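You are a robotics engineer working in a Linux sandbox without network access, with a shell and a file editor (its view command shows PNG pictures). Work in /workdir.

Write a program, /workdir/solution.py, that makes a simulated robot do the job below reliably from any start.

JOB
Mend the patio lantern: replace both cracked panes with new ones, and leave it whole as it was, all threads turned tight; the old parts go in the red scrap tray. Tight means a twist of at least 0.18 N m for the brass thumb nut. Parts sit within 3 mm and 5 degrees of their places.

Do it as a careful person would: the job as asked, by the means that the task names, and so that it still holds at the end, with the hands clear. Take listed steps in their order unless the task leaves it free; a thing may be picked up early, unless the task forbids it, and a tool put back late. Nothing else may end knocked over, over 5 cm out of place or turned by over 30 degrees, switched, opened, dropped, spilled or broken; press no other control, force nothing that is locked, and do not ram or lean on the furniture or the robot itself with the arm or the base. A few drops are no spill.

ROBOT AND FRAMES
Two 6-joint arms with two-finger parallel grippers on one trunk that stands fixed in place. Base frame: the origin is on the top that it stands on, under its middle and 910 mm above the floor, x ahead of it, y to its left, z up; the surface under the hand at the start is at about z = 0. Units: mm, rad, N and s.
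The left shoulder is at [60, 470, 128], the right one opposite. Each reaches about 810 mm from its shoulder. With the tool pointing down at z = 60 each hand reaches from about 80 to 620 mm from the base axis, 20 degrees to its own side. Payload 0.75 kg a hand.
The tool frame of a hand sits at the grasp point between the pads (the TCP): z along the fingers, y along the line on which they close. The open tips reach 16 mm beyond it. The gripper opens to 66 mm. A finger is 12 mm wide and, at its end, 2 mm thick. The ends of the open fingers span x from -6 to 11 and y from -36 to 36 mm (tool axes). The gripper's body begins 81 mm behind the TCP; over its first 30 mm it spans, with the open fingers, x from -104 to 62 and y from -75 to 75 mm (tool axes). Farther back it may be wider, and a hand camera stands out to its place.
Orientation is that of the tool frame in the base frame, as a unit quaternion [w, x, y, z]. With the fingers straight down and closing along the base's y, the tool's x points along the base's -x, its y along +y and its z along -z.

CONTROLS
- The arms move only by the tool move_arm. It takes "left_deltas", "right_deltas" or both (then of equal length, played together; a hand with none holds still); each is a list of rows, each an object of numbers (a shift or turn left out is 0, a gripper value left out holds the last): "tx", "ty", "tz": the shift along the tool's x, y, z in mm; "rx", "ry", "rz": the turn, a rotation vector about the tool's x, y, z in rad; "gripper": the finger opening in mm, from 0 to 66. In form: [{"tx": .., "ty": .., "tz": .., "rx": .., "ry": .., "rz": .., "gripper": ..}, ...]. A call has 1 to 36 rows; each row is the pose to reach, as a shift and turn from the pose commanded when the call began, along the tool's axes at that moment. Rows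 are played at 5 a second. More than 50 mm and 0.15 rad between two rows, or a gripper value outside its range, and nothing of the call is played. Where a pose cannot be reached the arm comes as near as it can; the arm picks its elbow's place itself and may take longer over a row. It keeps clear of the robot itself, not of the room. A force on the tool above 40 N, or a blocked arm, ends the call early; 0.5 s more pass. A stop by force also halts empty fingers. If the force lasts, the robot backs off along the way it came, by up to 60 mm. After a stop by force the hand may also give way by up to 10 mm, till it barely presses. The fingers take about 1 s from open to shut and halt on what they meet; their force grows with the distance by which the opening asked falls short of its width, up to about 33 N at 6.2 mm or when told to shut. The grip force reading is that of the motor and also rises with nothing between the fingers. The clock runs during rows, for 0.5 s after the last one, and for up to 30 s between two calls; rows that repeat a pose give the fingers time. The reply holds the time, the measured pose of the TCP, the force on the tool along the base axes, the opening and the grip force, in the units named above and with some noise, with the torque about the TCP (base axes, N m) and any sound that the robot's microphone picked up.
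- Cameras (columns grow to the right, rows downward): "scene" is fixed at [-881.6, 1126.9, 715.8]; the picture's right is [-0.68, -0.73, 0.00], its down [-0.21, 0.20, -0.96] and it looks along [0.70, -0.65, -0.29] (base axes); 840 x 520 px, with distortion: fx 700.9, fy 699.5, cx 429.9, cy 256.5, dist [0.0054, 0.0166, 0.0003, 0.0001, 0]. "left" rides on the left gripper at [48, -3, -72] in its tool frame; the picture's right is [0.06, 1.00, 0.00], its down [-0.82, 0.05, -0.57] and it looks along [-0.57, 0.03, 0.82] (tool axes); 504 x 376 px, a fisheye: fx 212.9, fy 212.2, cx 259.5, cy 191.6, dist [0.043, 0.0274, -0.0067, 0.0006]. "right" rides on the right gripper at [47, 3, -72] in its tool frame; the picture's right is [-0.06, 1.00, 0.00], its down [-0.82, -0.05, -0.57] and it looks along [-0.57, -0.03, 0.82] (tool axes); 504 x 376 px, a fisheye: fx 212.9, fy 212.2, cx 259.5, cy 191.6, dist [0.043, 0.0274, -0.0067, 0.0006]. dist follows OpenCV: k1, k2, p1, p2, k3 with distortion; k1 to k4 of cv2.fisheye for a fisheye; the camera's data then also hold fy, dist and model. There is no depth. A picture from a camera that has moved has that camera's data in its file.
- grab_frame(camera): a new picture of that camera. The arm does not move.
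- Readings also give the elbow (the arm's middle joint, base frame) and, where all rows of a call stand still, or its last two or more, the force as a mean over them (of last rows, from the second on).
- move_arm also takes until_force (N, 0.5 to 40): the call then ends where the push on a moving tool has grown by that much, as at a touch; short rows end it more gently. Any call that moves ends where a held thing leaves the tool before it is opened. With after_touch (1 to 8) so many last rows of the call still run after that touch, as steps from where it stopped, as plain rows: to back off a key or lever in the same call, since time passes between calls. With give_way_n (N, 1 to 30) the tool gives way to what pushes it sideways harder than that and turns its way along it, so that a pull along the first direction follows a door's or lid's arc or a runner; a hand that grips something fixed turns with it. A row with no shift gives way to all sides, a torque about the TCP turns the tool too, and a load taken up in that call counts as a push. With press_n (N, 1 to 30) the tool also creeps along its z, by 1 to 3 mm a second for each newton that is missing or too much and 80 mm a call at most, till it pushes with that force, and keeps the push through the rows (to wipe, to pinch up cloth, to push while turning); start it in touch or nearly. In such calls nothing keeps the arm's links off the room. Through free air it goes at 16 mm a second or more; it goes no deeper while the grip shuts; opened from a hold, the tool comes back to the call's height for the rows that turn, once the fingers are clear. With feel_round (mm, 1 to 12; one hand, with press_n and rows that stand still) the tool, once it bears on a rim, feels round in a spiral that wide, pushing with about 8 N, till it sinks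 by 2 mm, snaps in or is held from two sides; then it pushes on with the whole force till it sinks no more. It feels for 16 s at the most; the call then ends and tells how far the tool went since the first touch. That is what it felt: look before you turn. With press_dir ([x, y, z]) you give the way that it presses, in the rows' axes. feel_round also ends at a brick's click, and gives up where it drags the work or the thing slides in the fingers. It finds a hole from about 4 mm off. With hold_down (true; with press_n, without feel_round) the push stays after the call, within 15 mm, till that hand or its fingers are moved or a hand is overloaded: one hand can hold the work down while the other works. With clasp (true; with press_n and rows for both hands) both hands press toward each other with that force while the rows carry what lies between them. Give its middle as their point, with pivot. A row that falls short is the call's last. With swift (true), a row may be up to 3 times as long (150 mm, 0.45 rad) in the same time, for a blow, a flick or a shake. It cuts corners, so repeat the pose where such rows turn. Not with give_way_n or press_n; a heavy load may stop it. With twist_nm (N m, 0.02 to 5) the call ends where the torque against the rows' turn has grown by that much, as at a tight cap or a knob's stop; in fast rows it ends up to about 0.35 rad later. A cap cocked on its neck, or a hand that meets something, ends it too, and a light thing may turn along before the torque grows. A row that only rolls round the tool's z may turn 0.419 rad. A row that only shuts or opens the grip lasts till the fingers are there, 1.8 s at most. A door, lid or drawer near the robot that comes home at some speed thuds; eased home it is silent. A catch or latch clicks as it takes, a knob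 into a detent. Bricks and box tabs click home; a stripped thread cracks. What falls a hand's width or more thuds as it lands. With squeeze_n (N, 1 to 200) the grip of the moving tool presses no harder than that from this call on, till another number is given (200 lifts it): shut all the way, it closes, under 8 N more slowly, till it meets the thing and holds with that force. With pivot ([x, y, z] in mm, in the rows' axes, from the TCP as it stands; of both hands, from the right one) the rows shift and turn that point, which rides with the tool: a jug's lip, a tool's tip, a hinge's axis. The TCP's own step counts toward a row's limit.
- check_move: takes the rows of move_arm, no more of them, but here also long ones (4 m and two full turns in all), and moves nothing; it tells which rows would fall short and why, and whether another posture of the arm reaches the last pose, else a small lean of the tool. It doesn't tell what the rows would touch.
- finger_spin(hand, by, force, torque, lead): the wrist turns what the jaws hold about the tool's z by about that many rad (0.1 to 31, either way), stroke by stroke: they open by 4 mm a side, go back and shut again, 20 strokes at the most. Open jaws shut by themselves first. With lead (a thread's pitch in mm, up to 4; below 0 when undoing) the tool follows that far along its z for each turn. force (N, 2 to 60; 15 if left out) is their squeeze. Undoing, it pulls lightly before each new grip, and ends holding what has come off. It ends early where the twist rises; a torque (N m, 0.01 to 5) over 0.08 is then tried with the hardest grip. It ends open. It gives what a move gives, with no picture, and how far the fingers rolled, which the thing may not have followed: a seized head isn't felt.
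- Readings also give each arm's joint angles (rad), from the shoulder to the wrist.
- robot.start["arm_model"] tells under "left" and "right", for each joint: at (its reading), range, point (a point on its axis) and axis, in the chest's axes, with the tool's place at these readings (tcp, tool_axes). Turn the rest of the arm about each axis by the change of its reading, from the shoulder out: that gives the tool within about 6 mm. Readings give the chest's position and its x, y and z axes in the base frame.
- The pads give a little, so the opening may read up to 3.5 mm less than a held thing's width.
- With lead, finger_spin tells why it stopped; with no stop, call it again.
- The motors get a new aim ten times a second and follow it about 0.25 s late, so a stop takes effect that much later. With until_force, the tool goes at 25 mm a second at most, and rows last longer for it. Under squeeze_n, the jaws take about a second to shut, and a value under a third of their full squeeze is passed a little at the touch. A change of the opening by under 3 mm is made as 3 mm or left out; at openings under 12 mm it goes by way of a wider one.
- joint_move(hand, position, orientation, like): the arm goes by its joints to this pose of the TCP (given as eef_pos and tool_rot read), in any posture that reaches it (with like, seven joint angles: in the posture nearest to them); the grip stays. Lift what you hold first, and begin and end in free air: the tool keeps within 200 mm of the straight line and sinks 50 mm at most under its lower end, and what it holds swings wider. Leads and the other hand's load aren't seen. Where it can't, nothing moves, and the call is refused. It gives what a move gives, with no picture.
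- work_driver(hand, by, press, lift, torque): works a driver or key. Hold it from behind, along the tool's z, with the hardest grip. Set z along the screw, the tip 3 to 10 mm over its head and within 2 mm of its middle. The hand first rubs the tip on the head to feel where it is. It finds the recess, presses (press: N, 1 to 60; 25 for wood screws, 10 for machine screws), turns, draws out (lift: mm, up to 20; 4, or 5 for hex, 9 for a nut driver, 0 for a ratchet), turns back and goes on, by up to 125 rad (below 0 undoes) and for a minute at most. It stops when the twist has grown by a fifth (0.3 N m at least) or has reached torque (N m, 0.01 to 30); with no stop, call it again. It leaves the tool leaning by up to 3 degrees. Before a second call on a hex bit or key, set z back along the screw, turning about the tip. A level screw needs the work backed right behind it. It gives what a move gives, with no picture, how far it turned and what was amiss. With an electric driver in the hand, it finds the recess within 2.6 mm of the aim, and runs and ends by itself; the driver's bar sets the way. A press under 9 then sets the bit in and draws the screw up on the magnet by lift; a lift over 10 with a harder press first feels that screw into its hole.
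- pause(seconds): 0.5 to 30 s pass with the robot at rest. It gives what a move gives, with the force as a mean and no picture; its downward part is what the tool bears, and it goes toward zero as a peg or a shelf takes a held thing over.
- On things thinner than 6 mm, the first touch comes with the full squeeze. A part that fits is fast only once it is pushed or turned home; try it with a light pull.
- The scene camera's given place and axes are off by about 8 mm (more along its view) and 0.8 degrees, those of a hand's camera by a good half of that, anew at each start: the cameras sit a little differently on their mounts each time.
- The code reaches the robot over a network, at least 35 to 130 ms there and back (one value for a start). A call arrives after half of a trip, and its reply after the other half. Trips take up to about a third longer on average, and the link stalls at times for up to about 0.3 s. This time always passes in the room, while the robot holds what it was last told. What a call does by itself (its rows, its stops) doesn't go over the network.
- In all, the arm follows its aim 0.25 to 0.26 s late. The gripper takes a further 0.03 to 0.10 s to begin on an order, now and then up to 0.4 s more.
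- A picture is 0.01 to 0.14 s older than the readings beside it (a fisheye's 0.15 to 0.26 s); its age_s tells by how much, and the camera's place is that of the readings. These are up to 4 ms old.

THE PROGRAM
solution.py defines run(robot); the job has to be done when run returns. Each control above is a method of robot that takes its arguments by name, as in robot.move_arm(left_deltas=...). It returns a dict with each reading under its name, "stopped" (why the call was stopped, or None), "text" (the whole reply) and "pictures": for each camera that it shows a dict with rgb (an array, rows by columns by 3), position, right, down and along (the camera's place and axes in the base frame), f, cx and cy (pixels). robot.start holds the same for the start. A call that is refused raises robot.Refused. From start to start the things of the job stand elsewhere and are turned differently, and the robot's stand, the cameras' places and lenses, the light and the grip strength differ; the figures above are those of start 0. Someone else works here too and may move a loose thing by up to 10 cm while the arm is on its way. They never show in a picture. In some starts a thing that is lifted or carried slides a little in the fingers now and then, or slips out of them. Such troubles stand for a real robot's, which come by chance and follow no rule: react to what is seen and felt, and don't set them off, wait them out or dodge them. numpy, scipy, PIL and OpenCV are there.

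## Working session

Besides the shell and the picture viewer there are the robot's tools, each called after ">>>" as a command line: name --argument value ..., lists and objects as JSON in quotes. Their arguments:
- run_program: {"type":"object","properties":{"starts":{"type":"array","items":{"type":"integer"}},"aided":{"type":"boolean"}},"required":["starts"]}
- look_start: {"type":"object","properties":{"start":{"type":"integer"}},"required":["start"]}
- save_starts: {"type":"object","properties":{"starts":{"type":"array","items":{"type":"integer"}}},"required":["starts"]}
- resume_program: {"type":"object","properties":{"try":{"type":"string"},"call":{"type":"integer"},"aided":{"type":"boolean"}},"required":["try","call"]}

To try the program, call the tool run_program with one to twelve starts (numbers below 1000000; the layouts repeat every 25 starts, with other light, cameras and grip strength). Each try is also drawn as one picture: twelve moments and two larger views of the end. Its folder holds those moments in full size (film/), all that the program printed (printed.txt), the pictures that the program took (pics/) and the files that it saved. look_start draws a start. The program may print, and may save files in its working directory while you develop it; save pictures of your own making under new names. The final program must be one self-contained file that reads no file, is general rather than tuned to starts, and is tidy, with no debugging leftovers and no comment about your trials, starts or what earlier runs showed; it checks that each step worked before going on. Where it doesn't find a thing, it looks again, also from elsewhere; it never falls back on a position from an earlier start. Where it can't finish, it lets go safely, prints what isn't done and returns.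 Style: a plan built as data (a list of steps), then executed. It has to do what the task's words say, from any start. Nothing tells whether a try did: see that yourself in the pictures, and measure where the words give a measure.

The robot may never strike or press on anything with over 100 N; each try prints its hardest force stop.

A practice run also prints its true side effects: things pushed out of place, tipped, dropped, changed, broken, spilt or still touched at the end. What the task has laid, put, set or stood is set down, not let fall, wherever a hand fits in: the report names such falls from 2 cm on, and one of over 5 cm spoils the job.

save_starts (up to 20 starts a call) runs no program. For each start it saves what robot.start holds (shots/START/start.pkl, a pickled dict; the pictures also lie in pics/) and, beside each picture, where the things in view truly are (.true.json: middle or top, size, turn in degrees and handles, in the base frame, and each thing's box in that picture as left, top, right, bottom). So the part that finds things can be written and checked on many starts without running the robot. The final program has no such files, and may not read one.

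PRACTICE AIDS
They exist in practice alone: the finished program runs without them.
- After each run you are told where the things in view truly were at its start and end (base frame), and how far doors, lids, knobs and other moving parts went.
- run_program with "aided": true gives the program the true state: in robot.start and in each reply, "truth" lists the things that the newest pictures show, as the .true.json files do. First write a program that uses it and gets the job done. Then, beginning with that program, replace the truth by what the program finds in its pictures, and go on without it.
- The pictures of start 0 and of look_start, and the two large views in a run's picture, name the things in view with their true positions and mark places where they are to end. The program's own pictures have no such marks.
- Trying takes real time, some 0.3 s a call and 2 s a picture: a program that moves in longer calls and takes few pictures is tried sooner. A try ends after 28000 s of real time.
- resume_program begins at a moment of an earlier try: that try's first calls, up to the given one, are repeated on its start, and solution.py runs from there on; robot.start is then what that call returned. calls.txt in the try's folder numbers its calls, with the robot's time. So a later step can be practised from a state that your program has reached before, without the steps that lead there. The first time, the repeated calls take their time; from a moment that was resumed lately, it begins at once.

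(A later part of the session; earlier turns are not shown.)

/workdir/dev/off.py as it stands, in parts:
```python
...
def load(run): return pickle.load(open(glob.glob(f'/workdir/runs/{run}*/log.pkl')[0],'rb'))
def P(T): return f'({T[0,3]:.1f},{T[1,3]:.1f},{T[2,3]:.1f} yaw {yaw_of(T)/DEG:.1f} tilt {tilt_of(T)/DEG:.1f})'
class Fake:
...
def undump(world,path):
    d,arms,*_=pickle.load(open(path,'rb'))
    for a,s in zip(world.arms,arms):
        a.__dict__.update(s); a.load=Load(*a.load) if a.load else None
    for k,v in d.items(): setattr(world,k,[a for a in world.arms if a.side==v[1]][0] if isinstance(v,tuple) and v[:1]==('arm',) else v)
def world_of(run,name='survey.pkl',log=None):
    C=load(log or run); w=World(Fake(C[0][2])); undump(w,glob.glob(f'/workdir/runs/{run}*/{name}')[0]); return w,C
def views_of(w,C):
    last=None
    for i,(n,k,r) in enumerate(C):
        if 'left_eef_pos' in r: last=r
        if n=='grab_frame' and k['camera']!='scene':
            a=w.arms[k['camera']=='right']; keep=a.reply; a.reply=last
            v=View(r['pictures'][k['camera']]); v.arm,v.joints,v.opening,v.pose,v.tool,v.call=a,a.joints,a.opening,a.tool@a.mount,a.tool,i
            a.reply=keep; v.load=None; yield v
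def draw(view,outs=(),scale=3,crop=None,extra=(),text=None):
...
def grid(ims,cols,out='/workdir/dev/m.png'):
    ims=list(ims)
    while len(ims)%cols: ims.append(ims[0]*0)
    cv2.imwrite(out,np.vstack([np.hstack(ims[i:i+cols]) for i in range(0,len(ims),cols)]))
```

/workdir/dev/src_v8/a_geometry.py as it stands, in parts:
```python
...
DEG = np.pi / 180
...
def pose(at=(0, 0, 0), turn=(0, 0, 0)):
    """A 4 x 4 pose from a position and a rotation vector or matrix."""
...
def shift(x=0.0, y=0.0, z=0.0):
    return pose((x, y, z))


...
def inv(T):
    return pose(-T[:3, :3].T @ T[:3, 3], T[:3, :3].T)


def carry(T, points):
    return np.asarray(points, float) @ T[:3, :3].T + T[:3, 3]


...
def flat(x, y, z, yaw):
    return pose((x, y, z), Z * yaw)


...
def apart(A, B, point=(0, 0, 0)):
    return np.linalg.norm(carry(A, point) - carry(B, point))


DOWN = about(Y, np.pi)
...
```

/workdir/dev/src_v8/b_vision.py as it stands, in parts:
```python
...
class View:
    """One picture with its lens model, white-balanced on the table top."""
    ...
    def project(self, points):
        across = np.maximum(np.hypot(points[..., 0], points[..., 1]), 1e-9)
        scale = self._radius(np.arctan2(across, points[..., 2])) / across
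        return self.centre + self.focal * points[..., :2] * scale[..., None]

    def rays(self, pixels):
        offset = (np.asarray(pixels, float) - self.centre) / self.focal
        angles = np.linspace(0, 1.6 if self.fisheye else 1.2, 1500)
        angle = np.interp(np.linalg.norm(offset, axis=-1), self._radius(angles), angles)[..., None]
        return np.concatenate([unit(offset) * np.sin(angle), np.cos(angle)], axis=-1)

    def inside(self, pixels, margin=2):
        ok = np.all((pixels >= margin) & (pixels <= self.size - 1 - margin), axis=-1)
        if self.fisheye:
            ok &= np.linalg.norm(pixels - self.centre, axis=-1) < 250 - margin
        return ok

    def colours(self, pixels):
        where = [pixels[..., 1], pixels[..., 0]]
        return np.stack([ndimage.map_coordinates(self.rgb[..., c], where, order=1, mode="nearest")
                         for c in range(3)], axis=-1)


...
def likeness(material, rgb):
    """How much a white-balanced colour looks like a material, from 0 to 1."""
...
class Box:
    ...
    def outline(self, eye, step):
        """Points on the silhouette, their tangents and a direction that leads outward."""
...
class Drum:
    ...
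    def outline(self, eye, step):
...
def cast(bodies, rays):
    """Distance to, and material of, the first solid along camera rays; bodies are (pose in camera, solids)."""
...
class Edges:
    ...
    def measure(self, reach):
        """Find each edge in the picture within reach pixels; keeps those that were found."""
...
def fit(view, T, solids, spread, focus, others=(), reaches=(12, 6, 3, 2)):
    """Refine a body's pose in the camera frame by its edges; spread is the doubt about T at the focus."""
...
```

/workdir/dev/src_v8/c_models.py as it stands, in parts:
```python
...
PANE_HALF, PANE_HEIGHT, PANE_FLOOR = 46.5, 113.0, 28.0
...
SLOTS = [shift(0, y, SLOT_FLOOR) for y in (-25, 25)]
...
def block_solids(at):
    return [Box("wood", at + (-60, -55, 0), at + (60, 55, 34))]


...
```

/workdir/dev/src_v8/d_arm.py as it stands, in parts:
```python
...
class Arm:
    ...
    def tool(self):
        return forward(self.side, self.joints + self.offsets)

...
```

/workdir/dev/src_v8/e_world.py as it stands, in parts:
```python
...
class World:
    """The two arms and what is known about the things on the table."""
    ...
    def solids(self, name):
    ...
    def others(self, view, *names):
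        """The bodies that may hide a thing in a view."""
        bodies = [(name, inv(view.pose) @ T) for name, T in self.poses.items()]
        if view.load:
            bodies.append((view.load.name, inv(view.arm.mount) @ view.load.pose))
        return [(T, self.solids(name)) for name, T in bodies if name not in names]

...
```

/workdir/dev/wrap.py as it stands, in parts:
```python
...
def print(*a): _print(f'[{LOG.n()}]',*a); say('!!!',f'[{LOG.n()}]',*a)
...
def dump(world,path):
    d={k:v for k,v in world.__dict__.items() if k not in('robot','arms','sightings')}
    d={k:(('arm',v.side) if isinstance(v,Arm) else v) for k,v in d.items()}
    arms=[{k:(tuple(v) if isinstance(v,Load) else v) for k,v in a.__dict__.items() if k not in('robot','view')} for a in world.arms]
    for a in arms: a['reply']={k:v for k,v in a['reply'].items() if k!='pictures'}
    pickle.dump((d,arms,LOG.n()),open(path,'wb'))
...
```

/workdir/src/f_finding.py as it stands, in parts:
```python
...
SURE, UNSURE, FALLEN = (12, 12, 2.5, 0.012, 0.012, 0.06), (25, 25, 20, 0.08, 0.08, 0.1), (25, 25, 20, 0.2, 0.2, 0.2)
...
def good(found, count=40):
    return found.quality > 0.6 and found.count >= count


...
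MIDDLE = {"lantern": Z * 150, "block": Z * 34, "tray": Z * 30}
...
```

View /workdir/runs/049_start88/film.png

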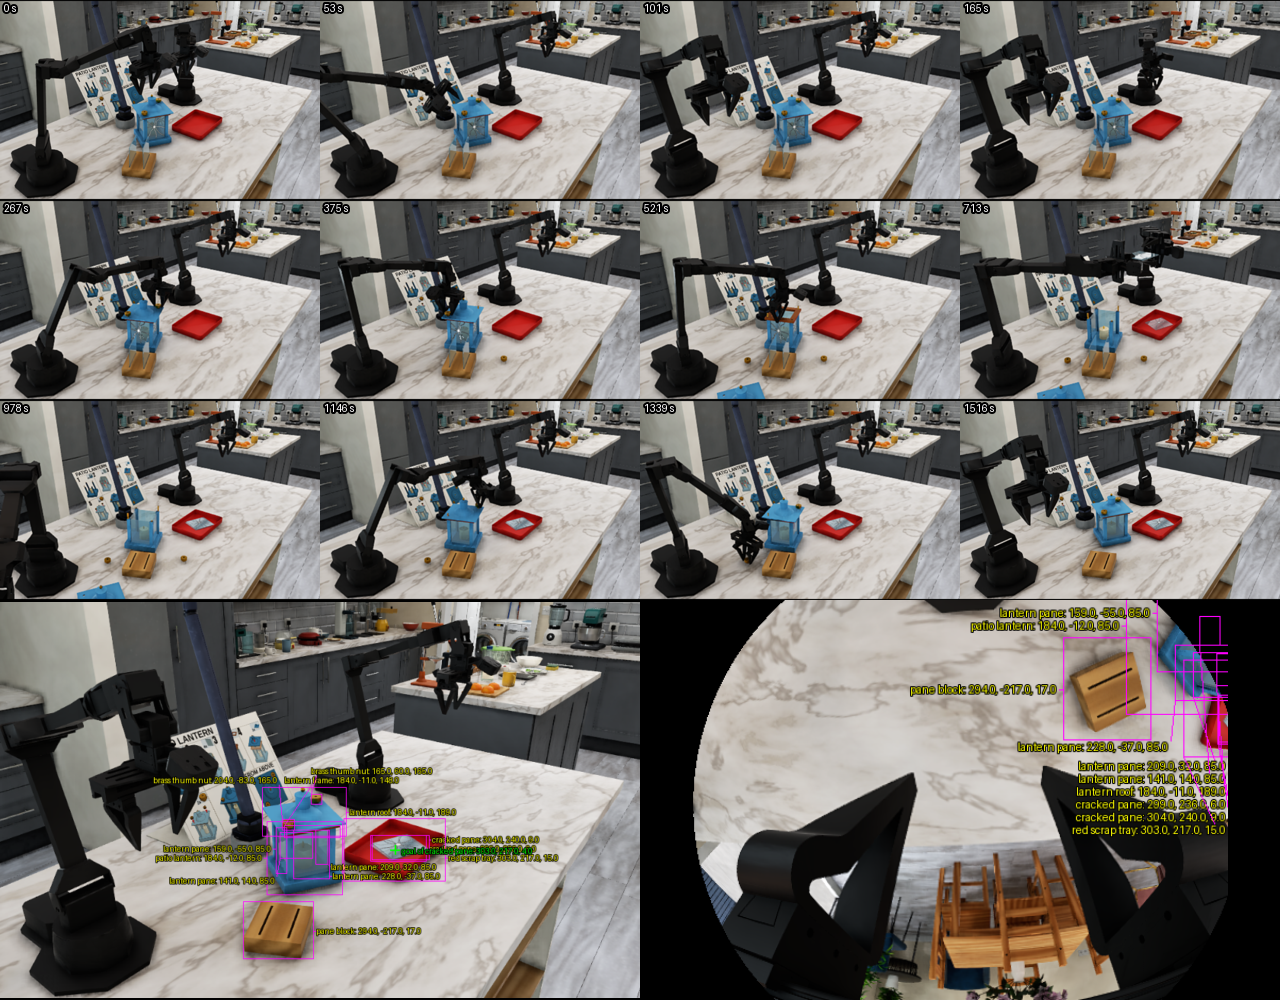

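```bash
cd /workdir && cat > dev/t87.py <<'EOF'
exec(open('/workdir/dev/off.py').read())
w,C=world_of('049_start88','step15.pkl')
a=w.worker
w.poses['lantern']=flat(190.5,-65,0.8,22.2*DEG)
corner=carry(w.poses['lantern'],(-74,-74,157))
for i in (662,669,676,699):
    a.reply=C[i][2]; print(i,'corner in tool',carry(inv(a.tool),corner))
    T=flat(170.6,-270.2,a.tool[2,3],np.pi/2)@DOWN; print('   undeflected',carry(inv(T),corner))
EOF
python dev/t87.py; grep -n "STEP 6" -A45 runs/049_start93/out.txt | cut -c1-230; grep -n "STEP 9" -A32 runs/049_start93/out.txt | cut -c1-230
```

```text
662 corner in tool [-109.6    25.91 -115.36]
   undeflected [-108.73   20.65 -121.27]
669 corner in tool [-109.44   21.72 -113.07]
   undeflected [-108.73   20.65 -117.46]
676 corner in tool [-110.49   22.32 -117.96]
   undeflected [-108.73   20.65 -122.44]
699 corner in tool [-109.3    21.52 -139.22]
   undeflected [-108.73   20.65 -139.08]
115:=== STEP 6 call 276 t 595: take off the frame
116-[279 t601] recognise left lantern (189.7,205.5,0.3 yaw 53.2 tilt 0.5) q 0.88 n 336 <patio lantern [195.0, 202.0, 85.0] -127.0 0> 
117-[282 t607] approach left lantern at (220.3,248.5,158.8 yaw -36.8 tilt 0.0) err [ 0.17 -0.43  0.39  0.   -0.06 -0.1 ] q [-0.94 -0.25  2.07 -0.05  1.28 -0.25] 
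118-[283 t608] seize left frame F [ 0.  -0.8 -0.2] o 21.4 
119-[284 t612] free_place left frame (400.0,310.0,0.0 yaw 90.0 tilt 0.0) lean 0 
120-   # 285 move_arm ['heard: thud', 'stopped in row 8 (left hand): the held thing left the tool; the commanded pose is now the measured one']
121-!!! [285] take off the frame: the frame has slipped out of the fingers
122-[289 t622] recognise left frame (454.9,386.2,-1.2 yaw 127.7 tilt 0.6) q 0.93 n 136 <lantern frame [461.0, 380.0, 5.0] -52.0 180> (1.3s)
123-[292 t629] recognise left frame (451.7,385.8,0.4 yaw 128.4 tilt 0.6) q 0.99 n 282 <lantern frame [461.0, 380.0, 5.0] -52.0 180> 
124-[294 t635] approach left frame at (410.0,352.8,15.4 yaw -51.6 tilt 0.6) err [ 0.18 -0.53 -0.54  0.04  0.15  0.14] q [-0.32  0.26  1.98 -0.04  0.85  0.63] (2.7s)
125-[295 t636] seize left frame F [-0.6 -0.5  1.4] o 21.4 
126-[296 t640] free_place left frame (400.0,310.0,0.0 yaw 180.0 tilt 0.0) lean 0 
127-[299 t645] measure_load True frame in hand [  0.8   52.96  15.8    0.28  -0.39 180.  ] 
128-[302 t649] descend True z 29.6 miss [-0.7   0.9  -3.39] bear -2.2 F [-2.   2.5 -2.2] o 21.4 
129-[312 t659] descend False z 5.6 miss [ 1.2  -0.51 10.46] bear 11.4 F [ 0.   0.6 11.4] o 21.4 
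130-[312 t659] touch_down 0.5 at (401.1,309.5,0.4 yaw -179.9 tilt 0.1) 
131-[317 t666] recognise left frame (401.7,310.0,0.7 yaw -179.9 tilt 0.4) q 1.00 n 280 <lantern frame [410.0, 304.0, 5.0] 0.0 180> 
132-=== STEP 7 call 317 t 666: scrap the first cracked pane
133-[320 t673] recognise left tray (200.0,-64.7,-0.5 yaw 88.4 tilt 0.2) q 0.93 n 150 <red scrap tray [204.0, -67.0, 15.0] -92.0 0> 
134-[323 t678] recognise left lantern (188.9,205.5,1.7 yaw 53.3 tilt 0.3) q 1.00 n 204 <patio lantern [195.0, 202.0, 85.0] -127.0 0> 
135-[324 t681] approach left lantern at (155.2,245.1,128.5 yaw -126.7 tilt 0.0) err [ 0.18 -0.04  1.43  0.1   0.25 -0.05] q [-1.16 -0.31  2.23 -0.05  1.18  1.1 ] 
136-[325 t683] seize left pane F [-0.4 -0.1  0.6] o 1.9 
137-[329 t699] descend True z 97.6 miss [-0.01  1.23 -2.12] bear 2.3 F [ 0.7 -0.7  2.3] o 1.9 
138-[349 t718] descend False z 42.6 miss [ 0.38 -0.54 29.66] bear 6.4 F [-0.5  3.   6.4] o 1.9 
139-[349 t718] touch_down -0.3 at (177.7,-158.4,4.0 yaw 163.3 tilt 45.6) 
140-[355 t733] recognise left tray (199.6,-64.6,-0.7 yaw 88.4 tilt 0.3) q 0.93 n 153 <red scrap tray [204.0, -67.0, 15.0] -92.0 0> 
141-[355 t733] panes_in_tray 1 
142-=== STEP 8 call 355 t 733: scrap the second cracked pane
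143-[358 t736] recognise left tray (199.6,-64.5,-0.6 yaw 88.4 tilt 0.3) q 0.93 n 152 <red scrap tray [204.0, -67.0, 15.0] -92.0 0> 
144-[361 t744] recognise left lantern (188.7,206.1,1.2 yaw 53.2 tilt 0.3) q 1.00 n 202 <patio lantern [195.0, 202.0, 85.0] -127.0 0> 
145-[363 t748] approach left lantern at (167.3,159.4,128.2 yaw 143.2 tilt 0.0) err [-0.07 -0.46 -0.   -0.06  0.11  0.02] q [-1.23 -0.04  1.95 -0.05  1.18  2.61] 
146-[364 t750] seize left pane F [ 0.5 -1.1 -0.9] o 1.9 
147-[369 t767] descend True z 101.8 miss [ 1.02  0.98 -1.99] bear 1.4 F [ 1.1 -1.4  1.5] o 1.9 
148-[390 t787] descend False z 46.8 miss [-0.98 -1.   26.63] bear 5.1 F [-0.9  1.   5.1] o 1.9 
149-[390 t787] touch_down -3.4 at (166.2,-147.2,4.0 yaw 148.6 tilt 45.8) 
150-[396 t802] recognise left tray (200.0,-64.7,-0.7 yaw 88.4 tilt 0.3) q 0.93 n 152 <red scrap tray [204.0, -67.0, 15.0] -92.0 0> 
151-[396 t802] panes_in_tray 2 
152-=== STEP 9 call 396 t 802: fit the first new pane
153-[399 t808] recognise left block (272.1,469.5,-0.3 yaw 92.5 tilt 0.0) q 0.73 n 40 <pane block [253.0, 464.0, 17.0] -88.0 0> 
154-[404 t817] approach left block at (246.6,479.9,106.7 yaw -87.5 tilt 0.0) err [ 0.29 -0.1   1.08 -0.12 -0.16  0.04] q [ 0.07 -0.49  2.45 -0.06  1.14  1.65] 
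155-!!! [405] fit the first new pane: the fingers have missed the pane
156-[410 t826] recognise left block (272.1,469.3,-0.1 yaw 92.4 tilt 0.1) q 0.73 n 40 <pane block [253.0, 464.0, 17.0] -88.0 0> 
157-[412 t831] approach left block at (246.7,479.8,106.9 yaw -87.6 tilt 0.0) err [ 0.37 -0.43  0.03 -0.05 -0.07  0.13] q [ 0.06 -0.5   2.45 -0.05  1.15  1.65] 
158-!!! [413] fit the first new pane: the fingers have missed the pane
159-[418 t841] recognise left block (272.1,469.1,-0.5 yaw 92.3 tilt 0.0) q 0.75 n 42 <pane block [253.0, 464.0, 17.0] -88.0 0> 
160-[419 t844] approach left block at (246.6,479.6,106.5 yaw -87.7 tilt 0.0) err [-0.02  0.24  0.4   0.18  0.04  0.12] q [ 0.06 -0.49  2.45 -0.05  1.14  1.64] 
152:=== STEP 9 call 396 t 802: fit the first new pane
153-[399 t808] recognise left block (272.1,469.5,-0.3 yaw 92.5 tilt 0.0) q 0.73 n 40 <pane block [253.0, 464.0, 17.0] -88.0 0> 
154-[404 t817] approach left block at (246.6,479.9,106.7 yaw -87.5 tilt 0.0) err [ 0.29 -0.1   1.08 -0.12 -0.16  0.04] q [ 0.07 -0.49  2.45 -0.06  1.14  1.65] 
155-!!! [405] fit the first new pane: the fingers have missed the pane
156-[410 t826] recognise left block (272.1,469.3,-0.1 yaw 92.4 tilt 0.1) q 0.73 n 40 <pane block [253.0, 464.0, 17.0] -88.0 0> 
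157-[412 t831] approach left block at (246.7,479.8,106.9 yaw -87.6 tilt 0.0) err [ 0.37 -0.43  0.03 -0.05 -0.07  0.13] q [ 0.06 -0.5   2.45 -0.05  1.15  1.65] 
158-!!! [413] fit the first new pane: the fingers have missed the pane
159-[418 t841] recognise left block (272.1,469.1,-0.5 yaw 92.3 tilt 0.0) q 0.75 n 42 <pane block [253.0, 464.0, 17.0] -88.0 0> 
160-[419 t844] approach left block at (246.6,479.6,106.5 yaw -87.7 tilt 0.0) err [-0.02  0.24  0.4   0.18  0.04  0.12] q [ 0.06 -0.49  2.45 -0.05  1.14  1.64] 
161-!!! [420] fit the first new pane: the fingers have missed the pane
162-[425 t857] recognise left lantern (190.4,205.3,1.9 yaw 53.0 tilt 0.5) q 1.00 n 142 <patio lantern [195.0, 202.0, 85.0] -127.0 0> 
163-[428 t863] recognise left block (219.3,467.5,-0.6 yaw 92.3 tilt 0.0) q 0.81 n 43 <pane block [253.0, 464.0, 17.0] -88.0 0> (1.4s)
164-[432 t874] recognise right tray (199.6,-64.9,-2.0 yaw 88.4 tilt 0.2) q 0.93 n 168 <red scrap tray [204.0, -67.0, 15.0] -92.0 0> 
165-[436 t884] match_nut left d 349 s 0.92 (279.6,680.2,0.0 yaw 0.0 tilt 0.0) mid [279.57 680.16   8.5 ] <brass thumb nut [292.0, 676.0, 9.0] -55.0 0> <brass thumb nut [382.0, 666.0, 9.0] -69.0 0> 
166-[439 t889] match_nut left d 351 s 0.92 (370.2,671.7,0.0 yaw 0.0 tilt 0.0) mid [370.21 671.69   8.5 ] <brass thumb nut [292.0, 676.0, 9.0] -55.0 0> <brass thumb nut [382.0, 666.0, 9.0] -69.0 0> 
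167-[442 t899] recognise left roof (401.9,139.4,2.2 yaw 89.9 tilt 0.1) q 1.00 n 144 <lantern roof [406.0, 135.0, 36.0] -90.0 0> 
168-[445 t904] recognise left frame (402.5,309.7,1.8 yaw -179.8 tilt 0.1) q 0.88 n 146 <lantern frame [410.0, 304.0, 5.0] 0.0 180> 
169-[449 t914] recognise left block (242.9,467.7,-0.8 yaw 92.5 tilt 0.1) q 0.98 n 58 <pane block [253.0, 464.0, 17.0] -88.0 0> 
170-[452 t918] recognise left block (242.7,468.2,-0.4 yaw 92.8 tilt 0.0) q 0.91 n 51 <pane block [253.0, 464.0, 17.0] -88.0 0> 
171-[455 t924] approach left block at (217.2,478.4,106.6 yaw -87.2 tilt 0.0) err [ 0.09 -0.48  0.12  0.09  0.01 -0.15] q [ 0.06 -0.61  2.52 -0.05  1.19  1.63] (1.5s)
172-[456 t926] seize left pane F [-1.7  0.  -0.2] o 1.9 
173-[457 t930] free_place left pane (410.0,460.0,0.0 yaw 120.0 tilt 0.0) lean 0 
174-[460 t937] pane_ends 6.0 -1.8 
175-[460 t937] measure_pane False (2.4s)
176-[460 t937] free_place left pane (410.0,460.0,0.0 yaw 150.0 tilt 0.0) lean 4 
177-[463 t942] descend True z 123.4 miss [-0.2   0.55 -0.61] bear 1.3 F [0.1 0.3 1.3] o 1.9 
178-[476 t955] descend False z 88.4 miss [ 0.17  0.08 14.57] bear 6.0 F [-1.1  0.5  5.9] o 1.9 
179-[476 t955] touch_down 4.6 at (410.2,460.1,4.6 yaw 150.1 tilt 0.0) 
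180-[480 t960] seize left pane F [1.6 0.1 0.7] o 1.9 
181-[481 t963] free_place left pane (410.0,460.0,0.0 yaw 150.0 tilt 0.0) lean 0 
182-[484 t968] pane_ends 0.8 0.0 
183-[484 t968] measure_pane True (2.2s)
184-[487 t976] recognise left lantern (190.2,205.3,1.5 yaw 53.2 tilt 0.4) q 1.00 n 133 <patio lantern [195.0, 202.0, 85.0] -127.0 0> 
```

```bash
cd /workdir && grep -n "block" runs/049_start93/out.txt | head -12 | cut -c1-200; cat > dev/t88.py <<'EOF'
exec(open('/workdir/dev/off.py').read())
w,C=world_of('049_start93','step9.pkl')
print(P(w.poses['block']))
V={v.call:v for v in views_of(w,C[:500])}
ims=[]
for c in (399,428,449):
    v=V[c]; outs=[]
    for T0 in (flat(272.1,469.5,0,92.5*DEG),flat(243,468,0,92.5*DEG)):
        f=fit(v,inv(v.pose)@T0,w.solids('block'),SURE,MIDDLE['block'],w.others(v,'block'))
        print(c,P(v.pose@f.pose),f.quality,f.count)
        outs.append((outline(v,f.pose,w.solids('block'),w.others(v,'block')).measure(2),f.pose))
    ims.append(draw(v,outs[:1],2,text=c))
ims.append(draw(V[292],(),2,text='flipped frame'))
grid(ims,2)
for t in C[-1][2].get('truth',[]): 
    if 'frame' in t['name']: print(t)
for i in range(len(C)-1,0,-1):
    tt=[t for t in C[i][2].get('truth',[]) if 'frame' in t['name']]
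    if tt: print(i,tt); break
EOF
python dev/t88.py
```

```text
8:[20 t27] recognise left block NONE<pane block [253.0, 464.0, 17.0] -88.0 0> 
9:[20 t27] recognise left block (262.2,471.2,1.3 yaw 89.9 tilt 0.3) q 0.99 n 71 <pane block [253.0, 464.0, 17.0] -88.0 0> 
10:[20 t27] recognise right block NONE<pane block [253.0, 464.0, 17.0] -88.0 0> 
11:[20 t27] recognise right block NONE<pane block [253.0, 464.0, 17.0] -88.0 0> 
12:[20 t27] recognise right block NONE<pane block [253.0, 464.0, 17.0] -88.0 0> 
30:[68 t157] recognise left block (272.9,470.1,-0.7 yaw 92.5 tilt 0.7) q 0.80 n 51 <pane block [253.0, 464.0, 17.0] -88.0 0> 
33:misfit [2.04 0.75 3.09 4.3  1.81 1.07 1.44 1.13 1.88 1.34 1.1  1.62 1.85 0.79 0.96 1.71 0.78 1.59 0.44 1.38] [array([-0.47, -0.21,  0.58,  3.04,  2.23, -3.4 ]), array([ 0.02,  0.4 , -0.84,  0.88,  
153:[399 t808] recognise left block (272.1,469.5,-0.3 yaw 92.5 tilt 0.0) q 0.73 n 40 <pane block [253.0, 464.0, 17.0] -88.0 0> 
154:[404 t817] approach left block at (246.6,479.9,106.7 yaw -87.5 tilt 0.0) err [ 0.29 -0.1   1.08 -0.12 -0.16  0.04] q [ 0.07 -0.49  2.45 -0.06  1.14  1.65] 
156:[410 t826] recognise left block (272.1,469.3,-0.1 yaw 92.4 tilt 0.1) q 0.73 n 40 <pane block [253.0, 464.0, 17.0] -88.0 0> 
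157:[412 t831] approach left block at (246.7,479.8,106.9 yaw -87.6 tilt 0.0) err [ 0.37 -0.43  0.03 -0.05 -0.07  0.13] q [ 0.06 -0.5   2.45 -0.05  1.15  1.65] 
159:[418 t841] recognise left block (272.1,469.1,-0.5 yaw 92.3 tilt 0.0) q 0.75 n 42 <pane block [253.0, 464.0, 17.0] -88.0 0> 
(273.0,470.0,0.0 yaw 92.5 tilt 0.0)
399 (272.1,469.5,-0.3 yaw 92.5 tilt 0.0) 0.7272727272727273 40
399 (243.0,468.2,-0.2 yaw 92.7 tilt 0.0) 0.6705882352941176 57
428 (273.0,469.9,-0.8 yaw 92.5 tilt 0.0) 0.5 39
428 (243.7,468.6,-0.7 yaw 92.6 tilt 0.0) 0.6282051282051282 49
449 (272.1,469.5,0.0 yaw 92.5 tilt 0.0) 0.0 0
449 (242.9,467.8,-0.6 yaw 92.5 tilt 0.2) 0.9830508474576272 58
{'name': 'lantern frame', 'centre': [90.0, 237.0, 148.0], 'size': [128.0, 128.0, 10.0], 'yaw': -142.0, 'tilt': 180, 'foot_top_z': [143.0, 153.0]}
888 [{'name': 'lantern frame', 'centre': [90.0, 237.0, 148.0], 'size': [128.0, 128.0, 10.0], 'yaw': -142.0, 'tilt': 180, 'foot_top_z': [143.0, 153.0]}]
```

View /workdir/dev/m.png

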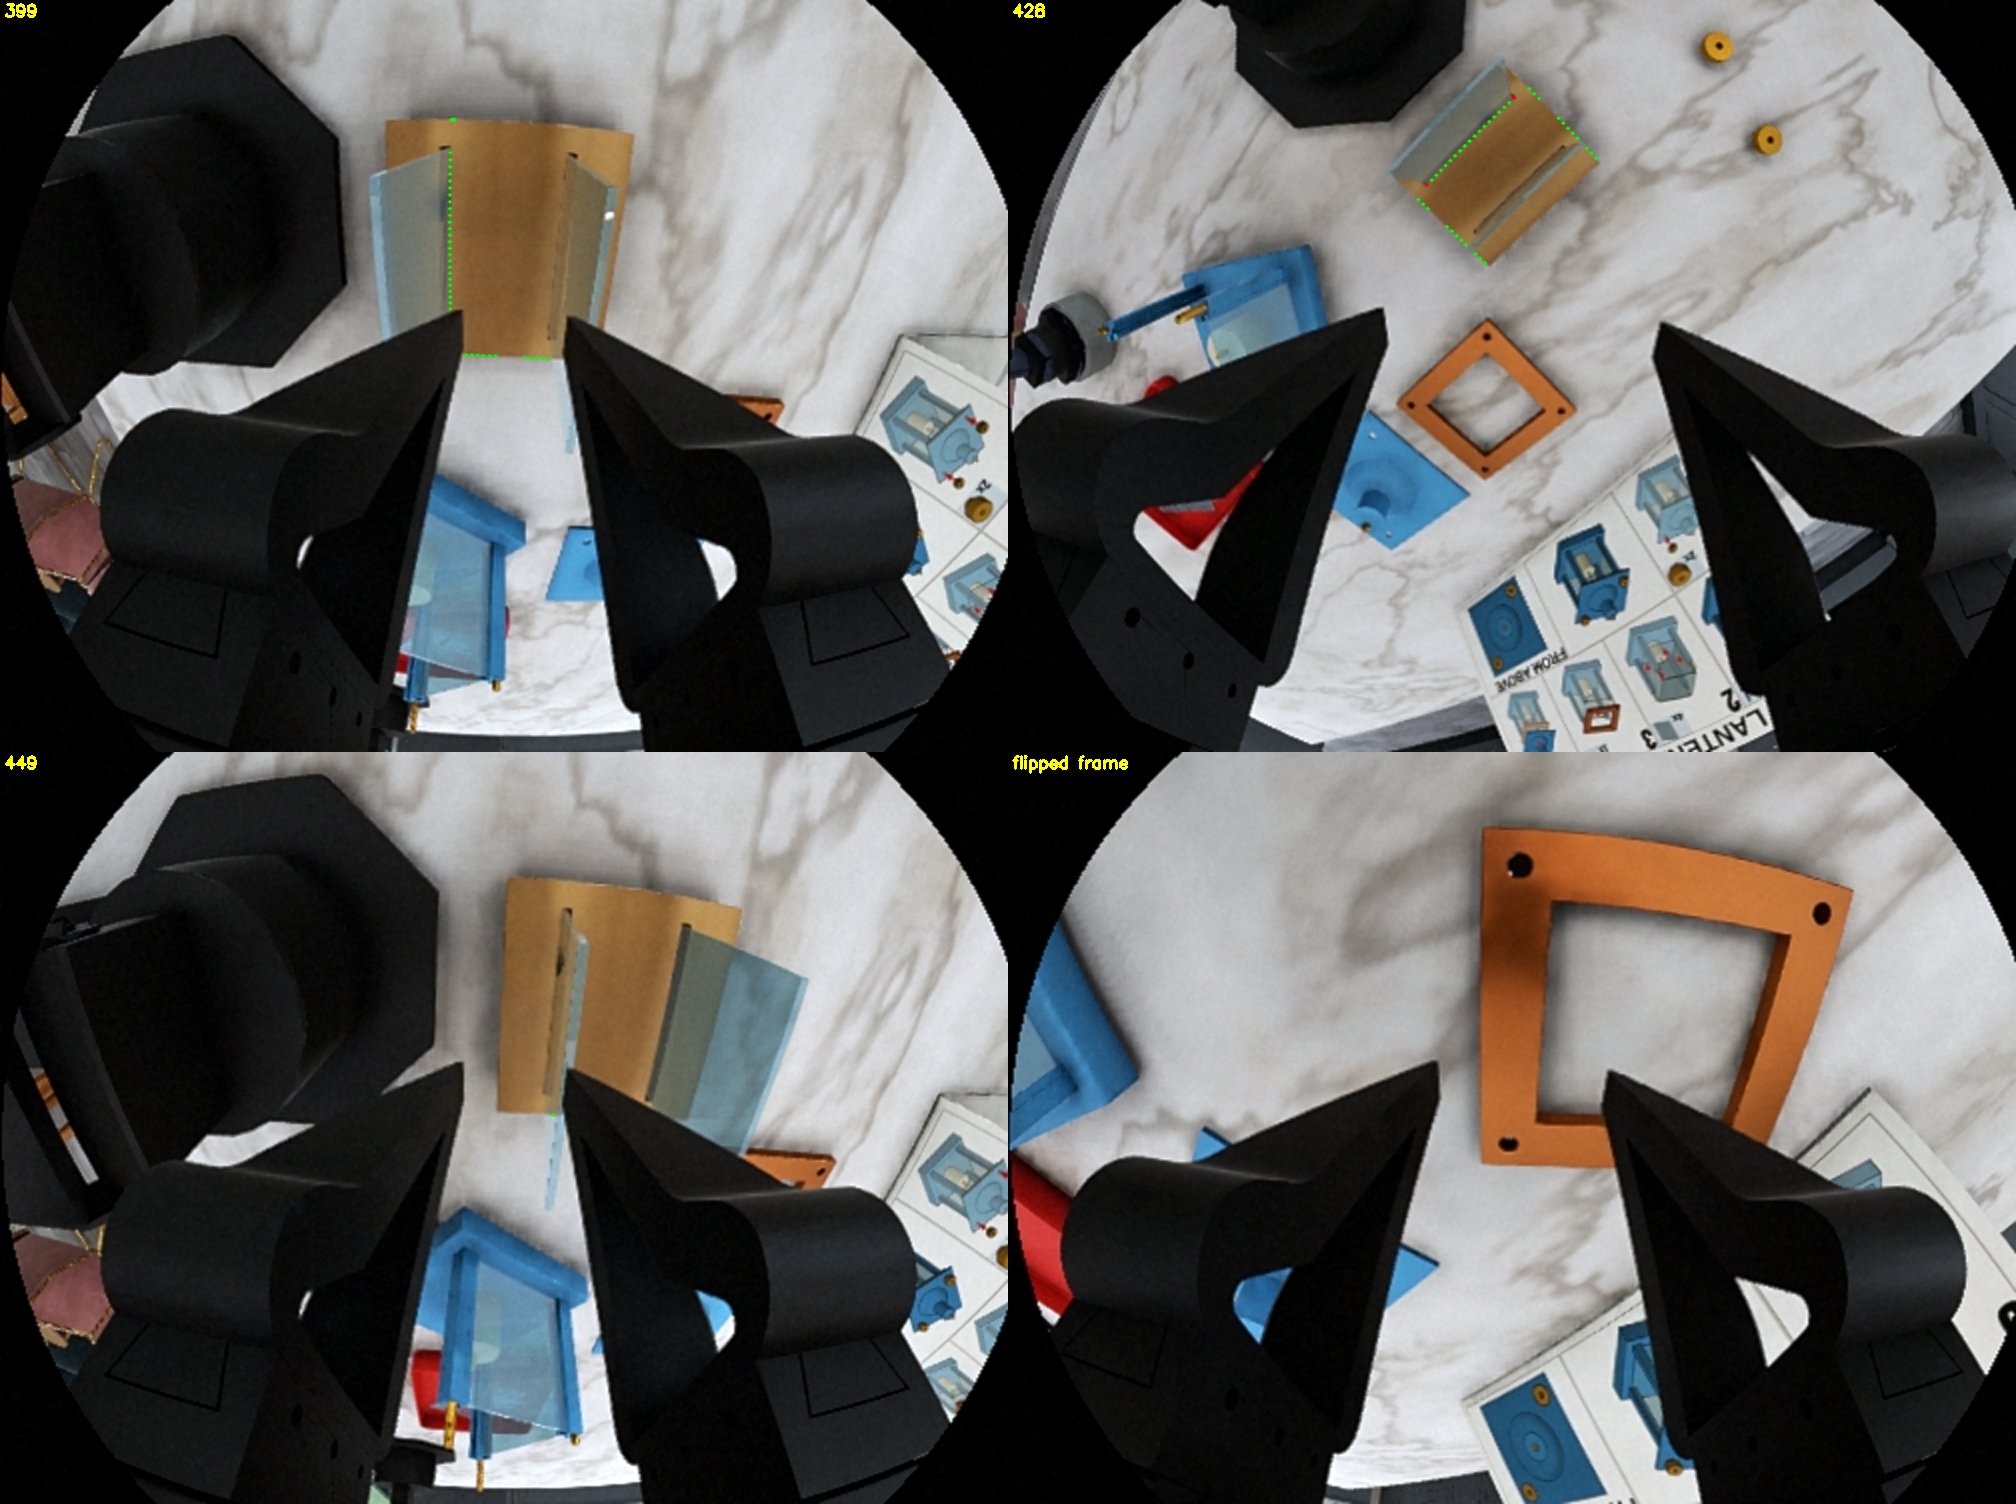

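```bash
cd /workdir && cat > dev/t89.py <<'EOF'
exec(open('/workdir/dev/off.py').read())
import os,re
part=int(sys.argv[1]); data=[]
runs=[os.path.basename(d) for p in ('044','047','049') for d in sorted(glob.glob(f'/workdir/runs/{p}_*'))]
for run in runs[part::2]:
    if not os.path.exists(f'/workdir/runs/{run}/step9.pkl'): continue
    txt=open(f'/workdir/runs/{run}/out.txt').read()
    steps={int(m[1]):int(m[2]) for m in re.finditer(r'=== STEP (\d+) call (\d+)',txt)}
    seen=[(int(m[1]),m[2],float(m[3]),float(m[4]),float(m[5]),float(m[6]),int(m[7])) for m in re.finditer(r'\[(\d+) t\d+\] recognise (\w+) block \(([-\d.]+),([-\d.]+),[-\d.]+ yaw ([-\d.]+) tilt [\d.]+\) q ([\d.]+) n (\d+)',txt)]
    C=load(run); ws={}
    for call,side,x,y,yaw,q,n in seen:
        if C[call][0]!='grab_frame' or C[call][1]['camera']!=side or call<30: continue
        st=max(max(s for s,c in steps.items() if c<=call),1)
        w=World(Fake(C[0][2])); undump(w,f'/workdir/runs/{run}/step{st}.pkl')
        v=next(views_of(w,C[call-1:call+1]))
        tr=[t for t in C[call][2].get('truth',[]) if t['name']=='pane block']
        others=w.others(v,'block')
        data.append(dict(run=run,call=call,pic=C[call][2]['pictures'][side],pose=v.pose,T=flat(x,y,0,yaw*DEG),q=q,n=n,stocked=set(w.stocked),poses=dict(w.poses),mounted=dict(w.mounted),empty=set(w.empty),truth=tr))
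pickle.dump(data,open(f'/workdir/dev/blocks{part}.pkl','wb')); print(len(data))
EOF
python dev/t89.py 0 & python dev/t89.py 1; wait
cat > dev/t90.py <<'EOF'
exec(open('/workdir/dev/off.py').read())
D=pickle.load(open('dev/blocks0.pkl','rb'))+pickle.load(open('dev/blocks1.pkl','rb'))
print(np.sort([d['q'] for d in D])); print(np.sort([d['n'] for d in D]))
S={k:[] for k in ('wood','woodglass','glass','table')}
for d in D:
    if d['q']<0.9: continue
    v=View(d['pic']); v.pose=d['pose']
    f=fit(v,inv(v.pose)@d['T'],block_solids(np.zeros(3))+[Box("glass", SLOTS[k][:3, 3] + (-PANE_HALF, -4, 26), SLOTS[k][:3, 3] + (PANE_HALF, 4, 113),traced=False) for k in d['stocked']],SURE,MIDDLE['block'])
    px=np.stack(np.meshgrid(*map(np.arange, v.size)), axis=-1); rays=v.rays(px)
    wood=cast([(f.pose,block_solids(np.zeros(3)))],rays)[1]!=''
    near=cast([(f.pose,[Box('x',(-85,-80,0),(85,80,1))])],rays)[1]!=''
    glass=cast([(f.pose,[Box("glass", SLOTS[k][:3, 3] + (-PANE_HALF, -1, 26), SLOTS[k][:3, 3] + (PANE_HALF, 1, 113)) for k in d['stocked']])],rays)[1]!=''
    ok=(cv2.dilate((likeness('black',v.rgb)>0.5).astype(np.uint8),np.ones((5,5)))==0)&v.inside(px)
    for k,m in (('wood',wood&~glass),('woodglass',wood&glass),('glass',glass&~wood),('table',near&~wood&~glass)):
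        m=cv2.erode((m&ok).astype(np.uint8),np.ones((7,7)))>0
        if m.sum()>50:
            c=v.rgb[m]; t=c.sum(1)+0.08; r,g,b=(c/t[:,None]).T
            S[k].append([np.median(r-b),np.median(g-b),np.median(g-r),np.median(t),np.percentile(g-b,5),np.percentile(g-b,95),np.percentile(2*g-r-b,5),np.percentile(2*g-r-b,95)])
np.set_printoptions(precision=3)
print('r-b g-b g-r total gb5 gb95 G5 G95')
for k,s in S.items(): print(k,len(s)); print(np.percentile(s,[0,10,50,90,100],axis=0))
EOF
python dev/t90.py
```

```text
54
61
[0.73 0.73 0.75 0.76 0.8  0.81 0.9  0.91 0.91 0.91 0.93 0.95 0.95 0.96 0.96 0.96 0.97 0.98 0.98 0.98 0.98 0.98 0.98 0.98 0.98 0.98 0.98 0.98 0.98 0.98 0.98 0.99 0.99 0.99 0.99 1.   1.
 1.   1.   1.   1.   1.   1.   1.   1.   1.   1.   1.   1.   1.   1.   1.   1.   1.   1.   1.   1.   1.   1.   1.   1.   1.   1.   1.   1.   1.   1.   1.   1.   1.   1.   1.   1.   1.
 1.   1.   1.   1.   1.   1.   1.   1.   1.   1.   1.   1.   1.   1.   1.   1.   1.   1.   1.   1.   1.   1.   1.   1.   1.   1.   1.   1.   1.   1.   1.   1.   1.   1.   1.   1.   1.
 1.   1.   1.   1.  ]
[ 40  40  42  43  46  48  48  50  50  50  51  51  51  52  52  53  53  54  54  54  54  54  54  55  55  55  56  57  57  58  58  58  58  60  60  61  63  63  63  67  72  72  74  74  75  76  76
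  77  78  78  78  78  78  78  78  78  78  78  78  78  79  79  79  79  79  79  80  80  80  81  81  82  82  83  83  83  84  84  84  84  84  85  86  86  89  90  91  92  92  92  92  92  92  92
  92  93  93  94  95 101 104 104 105 107 107 108 109 110 115 115 118 118 120 121 125]
r-b g-b g-r total gb5 gb95 G5 G95
wood 109
[[ 0.249  0.136 -0.15   1.301  0.002  0.145 -0.013  0.02 ]
 [ 0.266  0.14  -0.138  1.397  0.03   0.153 -0.006  0.03 ]
 [ 0.274  0.143 -0.131  1.564  0.131  0.157  0.     0.038]
 [ 0.285  0.147 -0.125  1.711  0.136  0.163  0.006  0.045]
 [ 0.301  0.152 -0.11   1.971  0.139  0.166  0.011  0.051]]
woodglass 70
[[-0.085 -0.028 -0.094  1.251 -0.032 -0.021 -0.02   0.026]
 [-0.025  0.002 -0.06   1.371 -0.01   0.025  0.007  0.036]
 [ 0.084  0.067 -0.018  1.59   0.048  0.085  0.018  0.053]
 [ 0.154  0.091  0.033  1.922  0.074  0.118  0.025  0.067]
 [ 0.208  0.117  0.057  2.705  0.099  0.147  0.033  0.076]]
glass 41
[[-0.108 -0.035  0.02   1.232 -0.084 -0.026  0.005  0.019]
 [-0.092 -0.027  0.038  1.576 -0.032 -0.016  0.014  0.039]
 [-0.059 -0.01   0.049  1.799 -0.021 -0.003  0.028  0.047]
 [-0.041 -0.006  0.064  2.468 -0.015  0.007  0.034  0.053]
 [-0.012  0.007  0.076  2.803 -0.004  0.014  0.042  0.061]]
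table 109
[[ 0.011  0.005 -0.016  2.051 -0.132  0.015 -0.017  0.   ]
 [ 0.016  0.007 -0.013  2.173 -0.003  0.017 -0.011  0.004]
 [ 0.022  0.01  -0.011  2.302  0.001  0.021 -0.008  0.007]
 [ 0.028  0.014 -0.008  2.452  0.006  0.027 -0.004  0.011]
 [ 0.033  0.016 -0.005  2.542  0.009  0.032 -0.001  0.043]]
```

```bash
cd /workdir && cat > dev/t91.py <<'EOF'
exec(open('/workdir/dev/off.py').read())
D=pickle.load(open('dev/blocks0.pkl','rb'))+pickle.load(open('dev/blocks1.pkl','rb'))
for d in D:
    if d['q']<0.9: print(d['run'],d['call'],P(d['T']),d['q'],d['n'],[(t['centre'],t['yaw']) for t in d['truth']])
def solids(st,half):
    s=block_solids(np.zeros(3))
    for k in st:
        at=SLOTS[k][:3,3]
        s+=[Box("glass", at+(-PANE_HALF-half[2], -half[0], 26), at+(PANE_HALF+half[2], half[0], 70),traced=False),Box("glass", at+(-PANE_HALF-half[2], -half[1], 70), at+(PANE_HALF+half[2], half[1], 113),traced=False)]
    return s
for half in ((4,4,0),(5,8,1),(8,8,0)):
    R=[];W=[]
    for d in D:
        v=View(d['pic']); v.pose=d['pose']; T=flat(243,468,0,92.6*DEG) if d['run']=='049_start93' else d['T']
        f=fit(v,inv(v.pose)@T,solids(d['stocked'],half),SURE,MIDDLE['block']); R.append((f.quality,f.count))
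        for dy in (-29,29,-22,22):
            f=fit(v,inv(v.pose)@T@shift(y=dy),solids(d['stocked'],half),SURE,MIDDLE['block'],(),(16,10,6,3,2))
            if apart(v.pose@f.pose,T)>7 and f.count>=30: W.append((f.quality,f.count))
    R=np.array(R); W=np.array(W)
    print(half,'right q',np.sort(R[:,0])[:10],'n',np.sort(R[:,1])[:10]); print('   wrong',W[np.argsort(-W[:,0])[:10]].T)
EOF
python dev/t91.py
```

```text
049_start93 68 (272.9,470.1,0.0 yaw 92.5 tilt 0.0) 0.8 51 [([253.0, 464.0, 17.0], -88.0)]
049_start93 399 (272.1,469.5,0.0 yaw 92.5 tilt 0.0) 0.73 40 [([253.0, 464.0, 17.0], -88.0)]
049_start93 410 (272.1,469.3,0.0 yaw 92.4 tilt 0.0) 0.73 40 [([253.0, 464.0, 17.0], -88.0)]
049_start93 418 (272.1,469.1,0.0 yaw 92.3 tilt 0.0) 0.75 42 [([253.0, 464.0, 17.0], -88.0)]
049_start93 428 (219.3,467.5,0.0 yaw 92.3 tilt 0.0) 0.81 43 [([253.0, 464.0, 17.0], -88.0)]
047_start76 461 (262.6,-211.0,0.0 yaw 62.4 tilt 0.0) 0.76 79 [([265.0, -212.0, 17.0], 62.0)]
(4, 4, 0) right q [0.38 0.4  0.63 0.67 0.74 0.77 0.85 0.9  0.9  0.91] n [22. 32. 35. 47. 48. 49. 50. 50. 50. 51.]
   wrong [[ 0.85  0.85  0.83  0.83  0.83  0.83  0.8   0.8   0.8   0.79]
 [60.   60.   44.   48.   38.   38.   51.   51.   51.   42.  ]]
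(5, 8, 1) right q [0.78 0.85 0.88 0.92 0.94 0.95 0.96 0.96 0.96 0.97] n [19. 32. 32. 33. 42. 45. 45. 45. 45. 46.]
   wrong [[ 0.95  0.95  0.94  0.93  0.93  0.93  0.93  0.93  0.91  0.91]
 [39.   39.   51.   52.   52.   52.   50.   50.   51.   51.  ]]
(8, 8, 0) right q [0.78 0.85 0.88 0.92 0.94 0.94 0.95 0.95 0.96 0.96] n [19. 31. 32. 32. 42. 45. 46. 46. 46. 47.]
   wrong [[ 0.95  0.95  0.95  0.93  0.93  0.93  0.93  0.93  0.91  0.91]
 [39.   39.   52.   52.   52.   52.   50.   50.   51.   51.  ]]
```

```bash
cd /workdir && cat > dev/t92.py <<'EOF'
exec(open('/workdir/dev/off.py').read())
D=pickle.load(open('dev/blocks0.pkl','rb'))+pickle.load(open('dev/blocks1.pkl','rb'))
def solids(st,half):
    return block_solids(np.zeros(3))+[Box("glass", SLOTS[k][:3,3]+(-PANE_HALF, -half, 26), SLOTS[k][:3,3]+(PANE_HALF, half, 113),traced=False) for k in st]
def stray(view,T,sol,others):
    pixels=view.project(carry(T,list(product(range(-90,91,3),range(-85,86,3),[34]))))
    rgb=view.colours(pixels); found=cast([(T,sol),*others],view.rays(pixels))[1]
    ok=view.inside(pixels)&(likeness('black',rgb)<0.5)
    wood=likeness('wood',rgb)>0.5
    model=found=='wood'; free=found==''
    return (ok&wood&free).sum()/max((ok&wood).sum(),1), (ok&model&~wood).sum()/max((ok&model).sum(),1)
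for half in (4,6):
    R=[];W=[]
    for d in D:
        w=World(Fake(load('049_start93')[0][2])) if d is D[0] else w
        w.poses,w.mounted,w.empty,w.stocked=d['poses'],d['mounted'],d['empty'],d['stocked']
        v=View(d['pic']); v.pose=d['pose']; v.load=None; T=flat(243,468,0,92.6*DEG) if d['run']=='049_start93' else d['T']
        s=solids(d['stocked'],half); o=w.others(v,'block')
        f=fit(v,inv(v.pose)@T,s,SURE,MIDDLE['block'],o); R.append((f.quality,f.count,*stray(v,f.pose,s,o)))
        for dy in (-29,29,-22,22):
            f=fit(v,inv(v.pose)@T@shift(y=dy),s,SURE,MIDDLE['block'],o,(16,10,6,3,2))
            if apart(v.pose@f.pose,T)>7 and good(f,30): W.append((f.quality,f.count,*stray(v,f.pose,s,o)))
    R=np.array(R); W=np.array(W)
    print(half,'right q',np.sort(R[:,0])[:10],'n',np.sort(R[:,1])[:10]); print(' stray',np.sort(R[:,2])[-8:],'bare',np.sort(R[:,3])[-8:],'sum',np.sort(R[:,2:].sum(1))[-8:])
    print('   wrong',len(W)); print(W[np.argsort(W[:,2:].sum(1))[:14]].T)
EOF
python dev/t92.py
```

```text
4 right q [0.38 0.4  0.63 0.67 0.74 0.77 0.85 0.9  0.9  0.91] n [22. 32. 35. 47. 48. 49. 50. 50. 50. 51.]
 stray [0.   0.   0.01 0.01 0.01 0.01 0.01 0.01] bare [0.17 0.18 0.18 0.2  0.21 0.21 0.23 0.24] sum [0.17 0.18 0.18 0.2  0.21 0.21 0.23 0.24]
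   wrong 101
[[ 0.8   0.8   0.77  0.77  0.7   0.7   0.68  0.68  0.85  0.85  0.72  0.72  0.72  0.72]
 [51.   51.   48.   48.   43.   43.   50.   50.   60.   60.   63.   63.   43.   43.  ]
 [ 0.02  0.02  0.04  0.04  0.05  0.05  0.06  0.06  0.04  0.04  0.05  0.05  0.06  0.06]
 [ 0.2   0.2   0.19  0.19  0.18  0.18  0.21  0.21  0.24  0.24  0.24  0.24  0.25  0.25]]
6 right q [0.64 0.75 0.86 0.9  0.91 0.92 0.94 0.94 0.94 0.94] n [21. 31. 32. 33. 44. 47. 48. 48. 48. 49.]
 stray [0.   0.   0.01 0.01 0.01 0.01 0.01 0.01] bare [0.16 0.16 0.16 0.17 0.17 0.17 0.17 0.19] sum [0.16 0.16 0.16 0.17 0.17 0.17 0.17 0.19]
   wrong 136
[[ 0.77  0.77  0.71  0.8   0.71  0.8   0.67  0.67  0.76  0.78  0.63  0.63  0.65  0.65]
 [46.   46.   42.   47.   42.   47.   48.   48.   35.   36.   33.   33.   40.   40.  ]
 [ 0.04  0.04  0.05  0.02  0.05  0.02  0.06  0.06  0.04  0.04  0.05  0.05  0.05  0.05]
 [ 0.2   0.2   0.19  0.22  0.19  0.22  0.23  0.23  0.25  0.25  0.24  0.24  0.27  0.27]]
```

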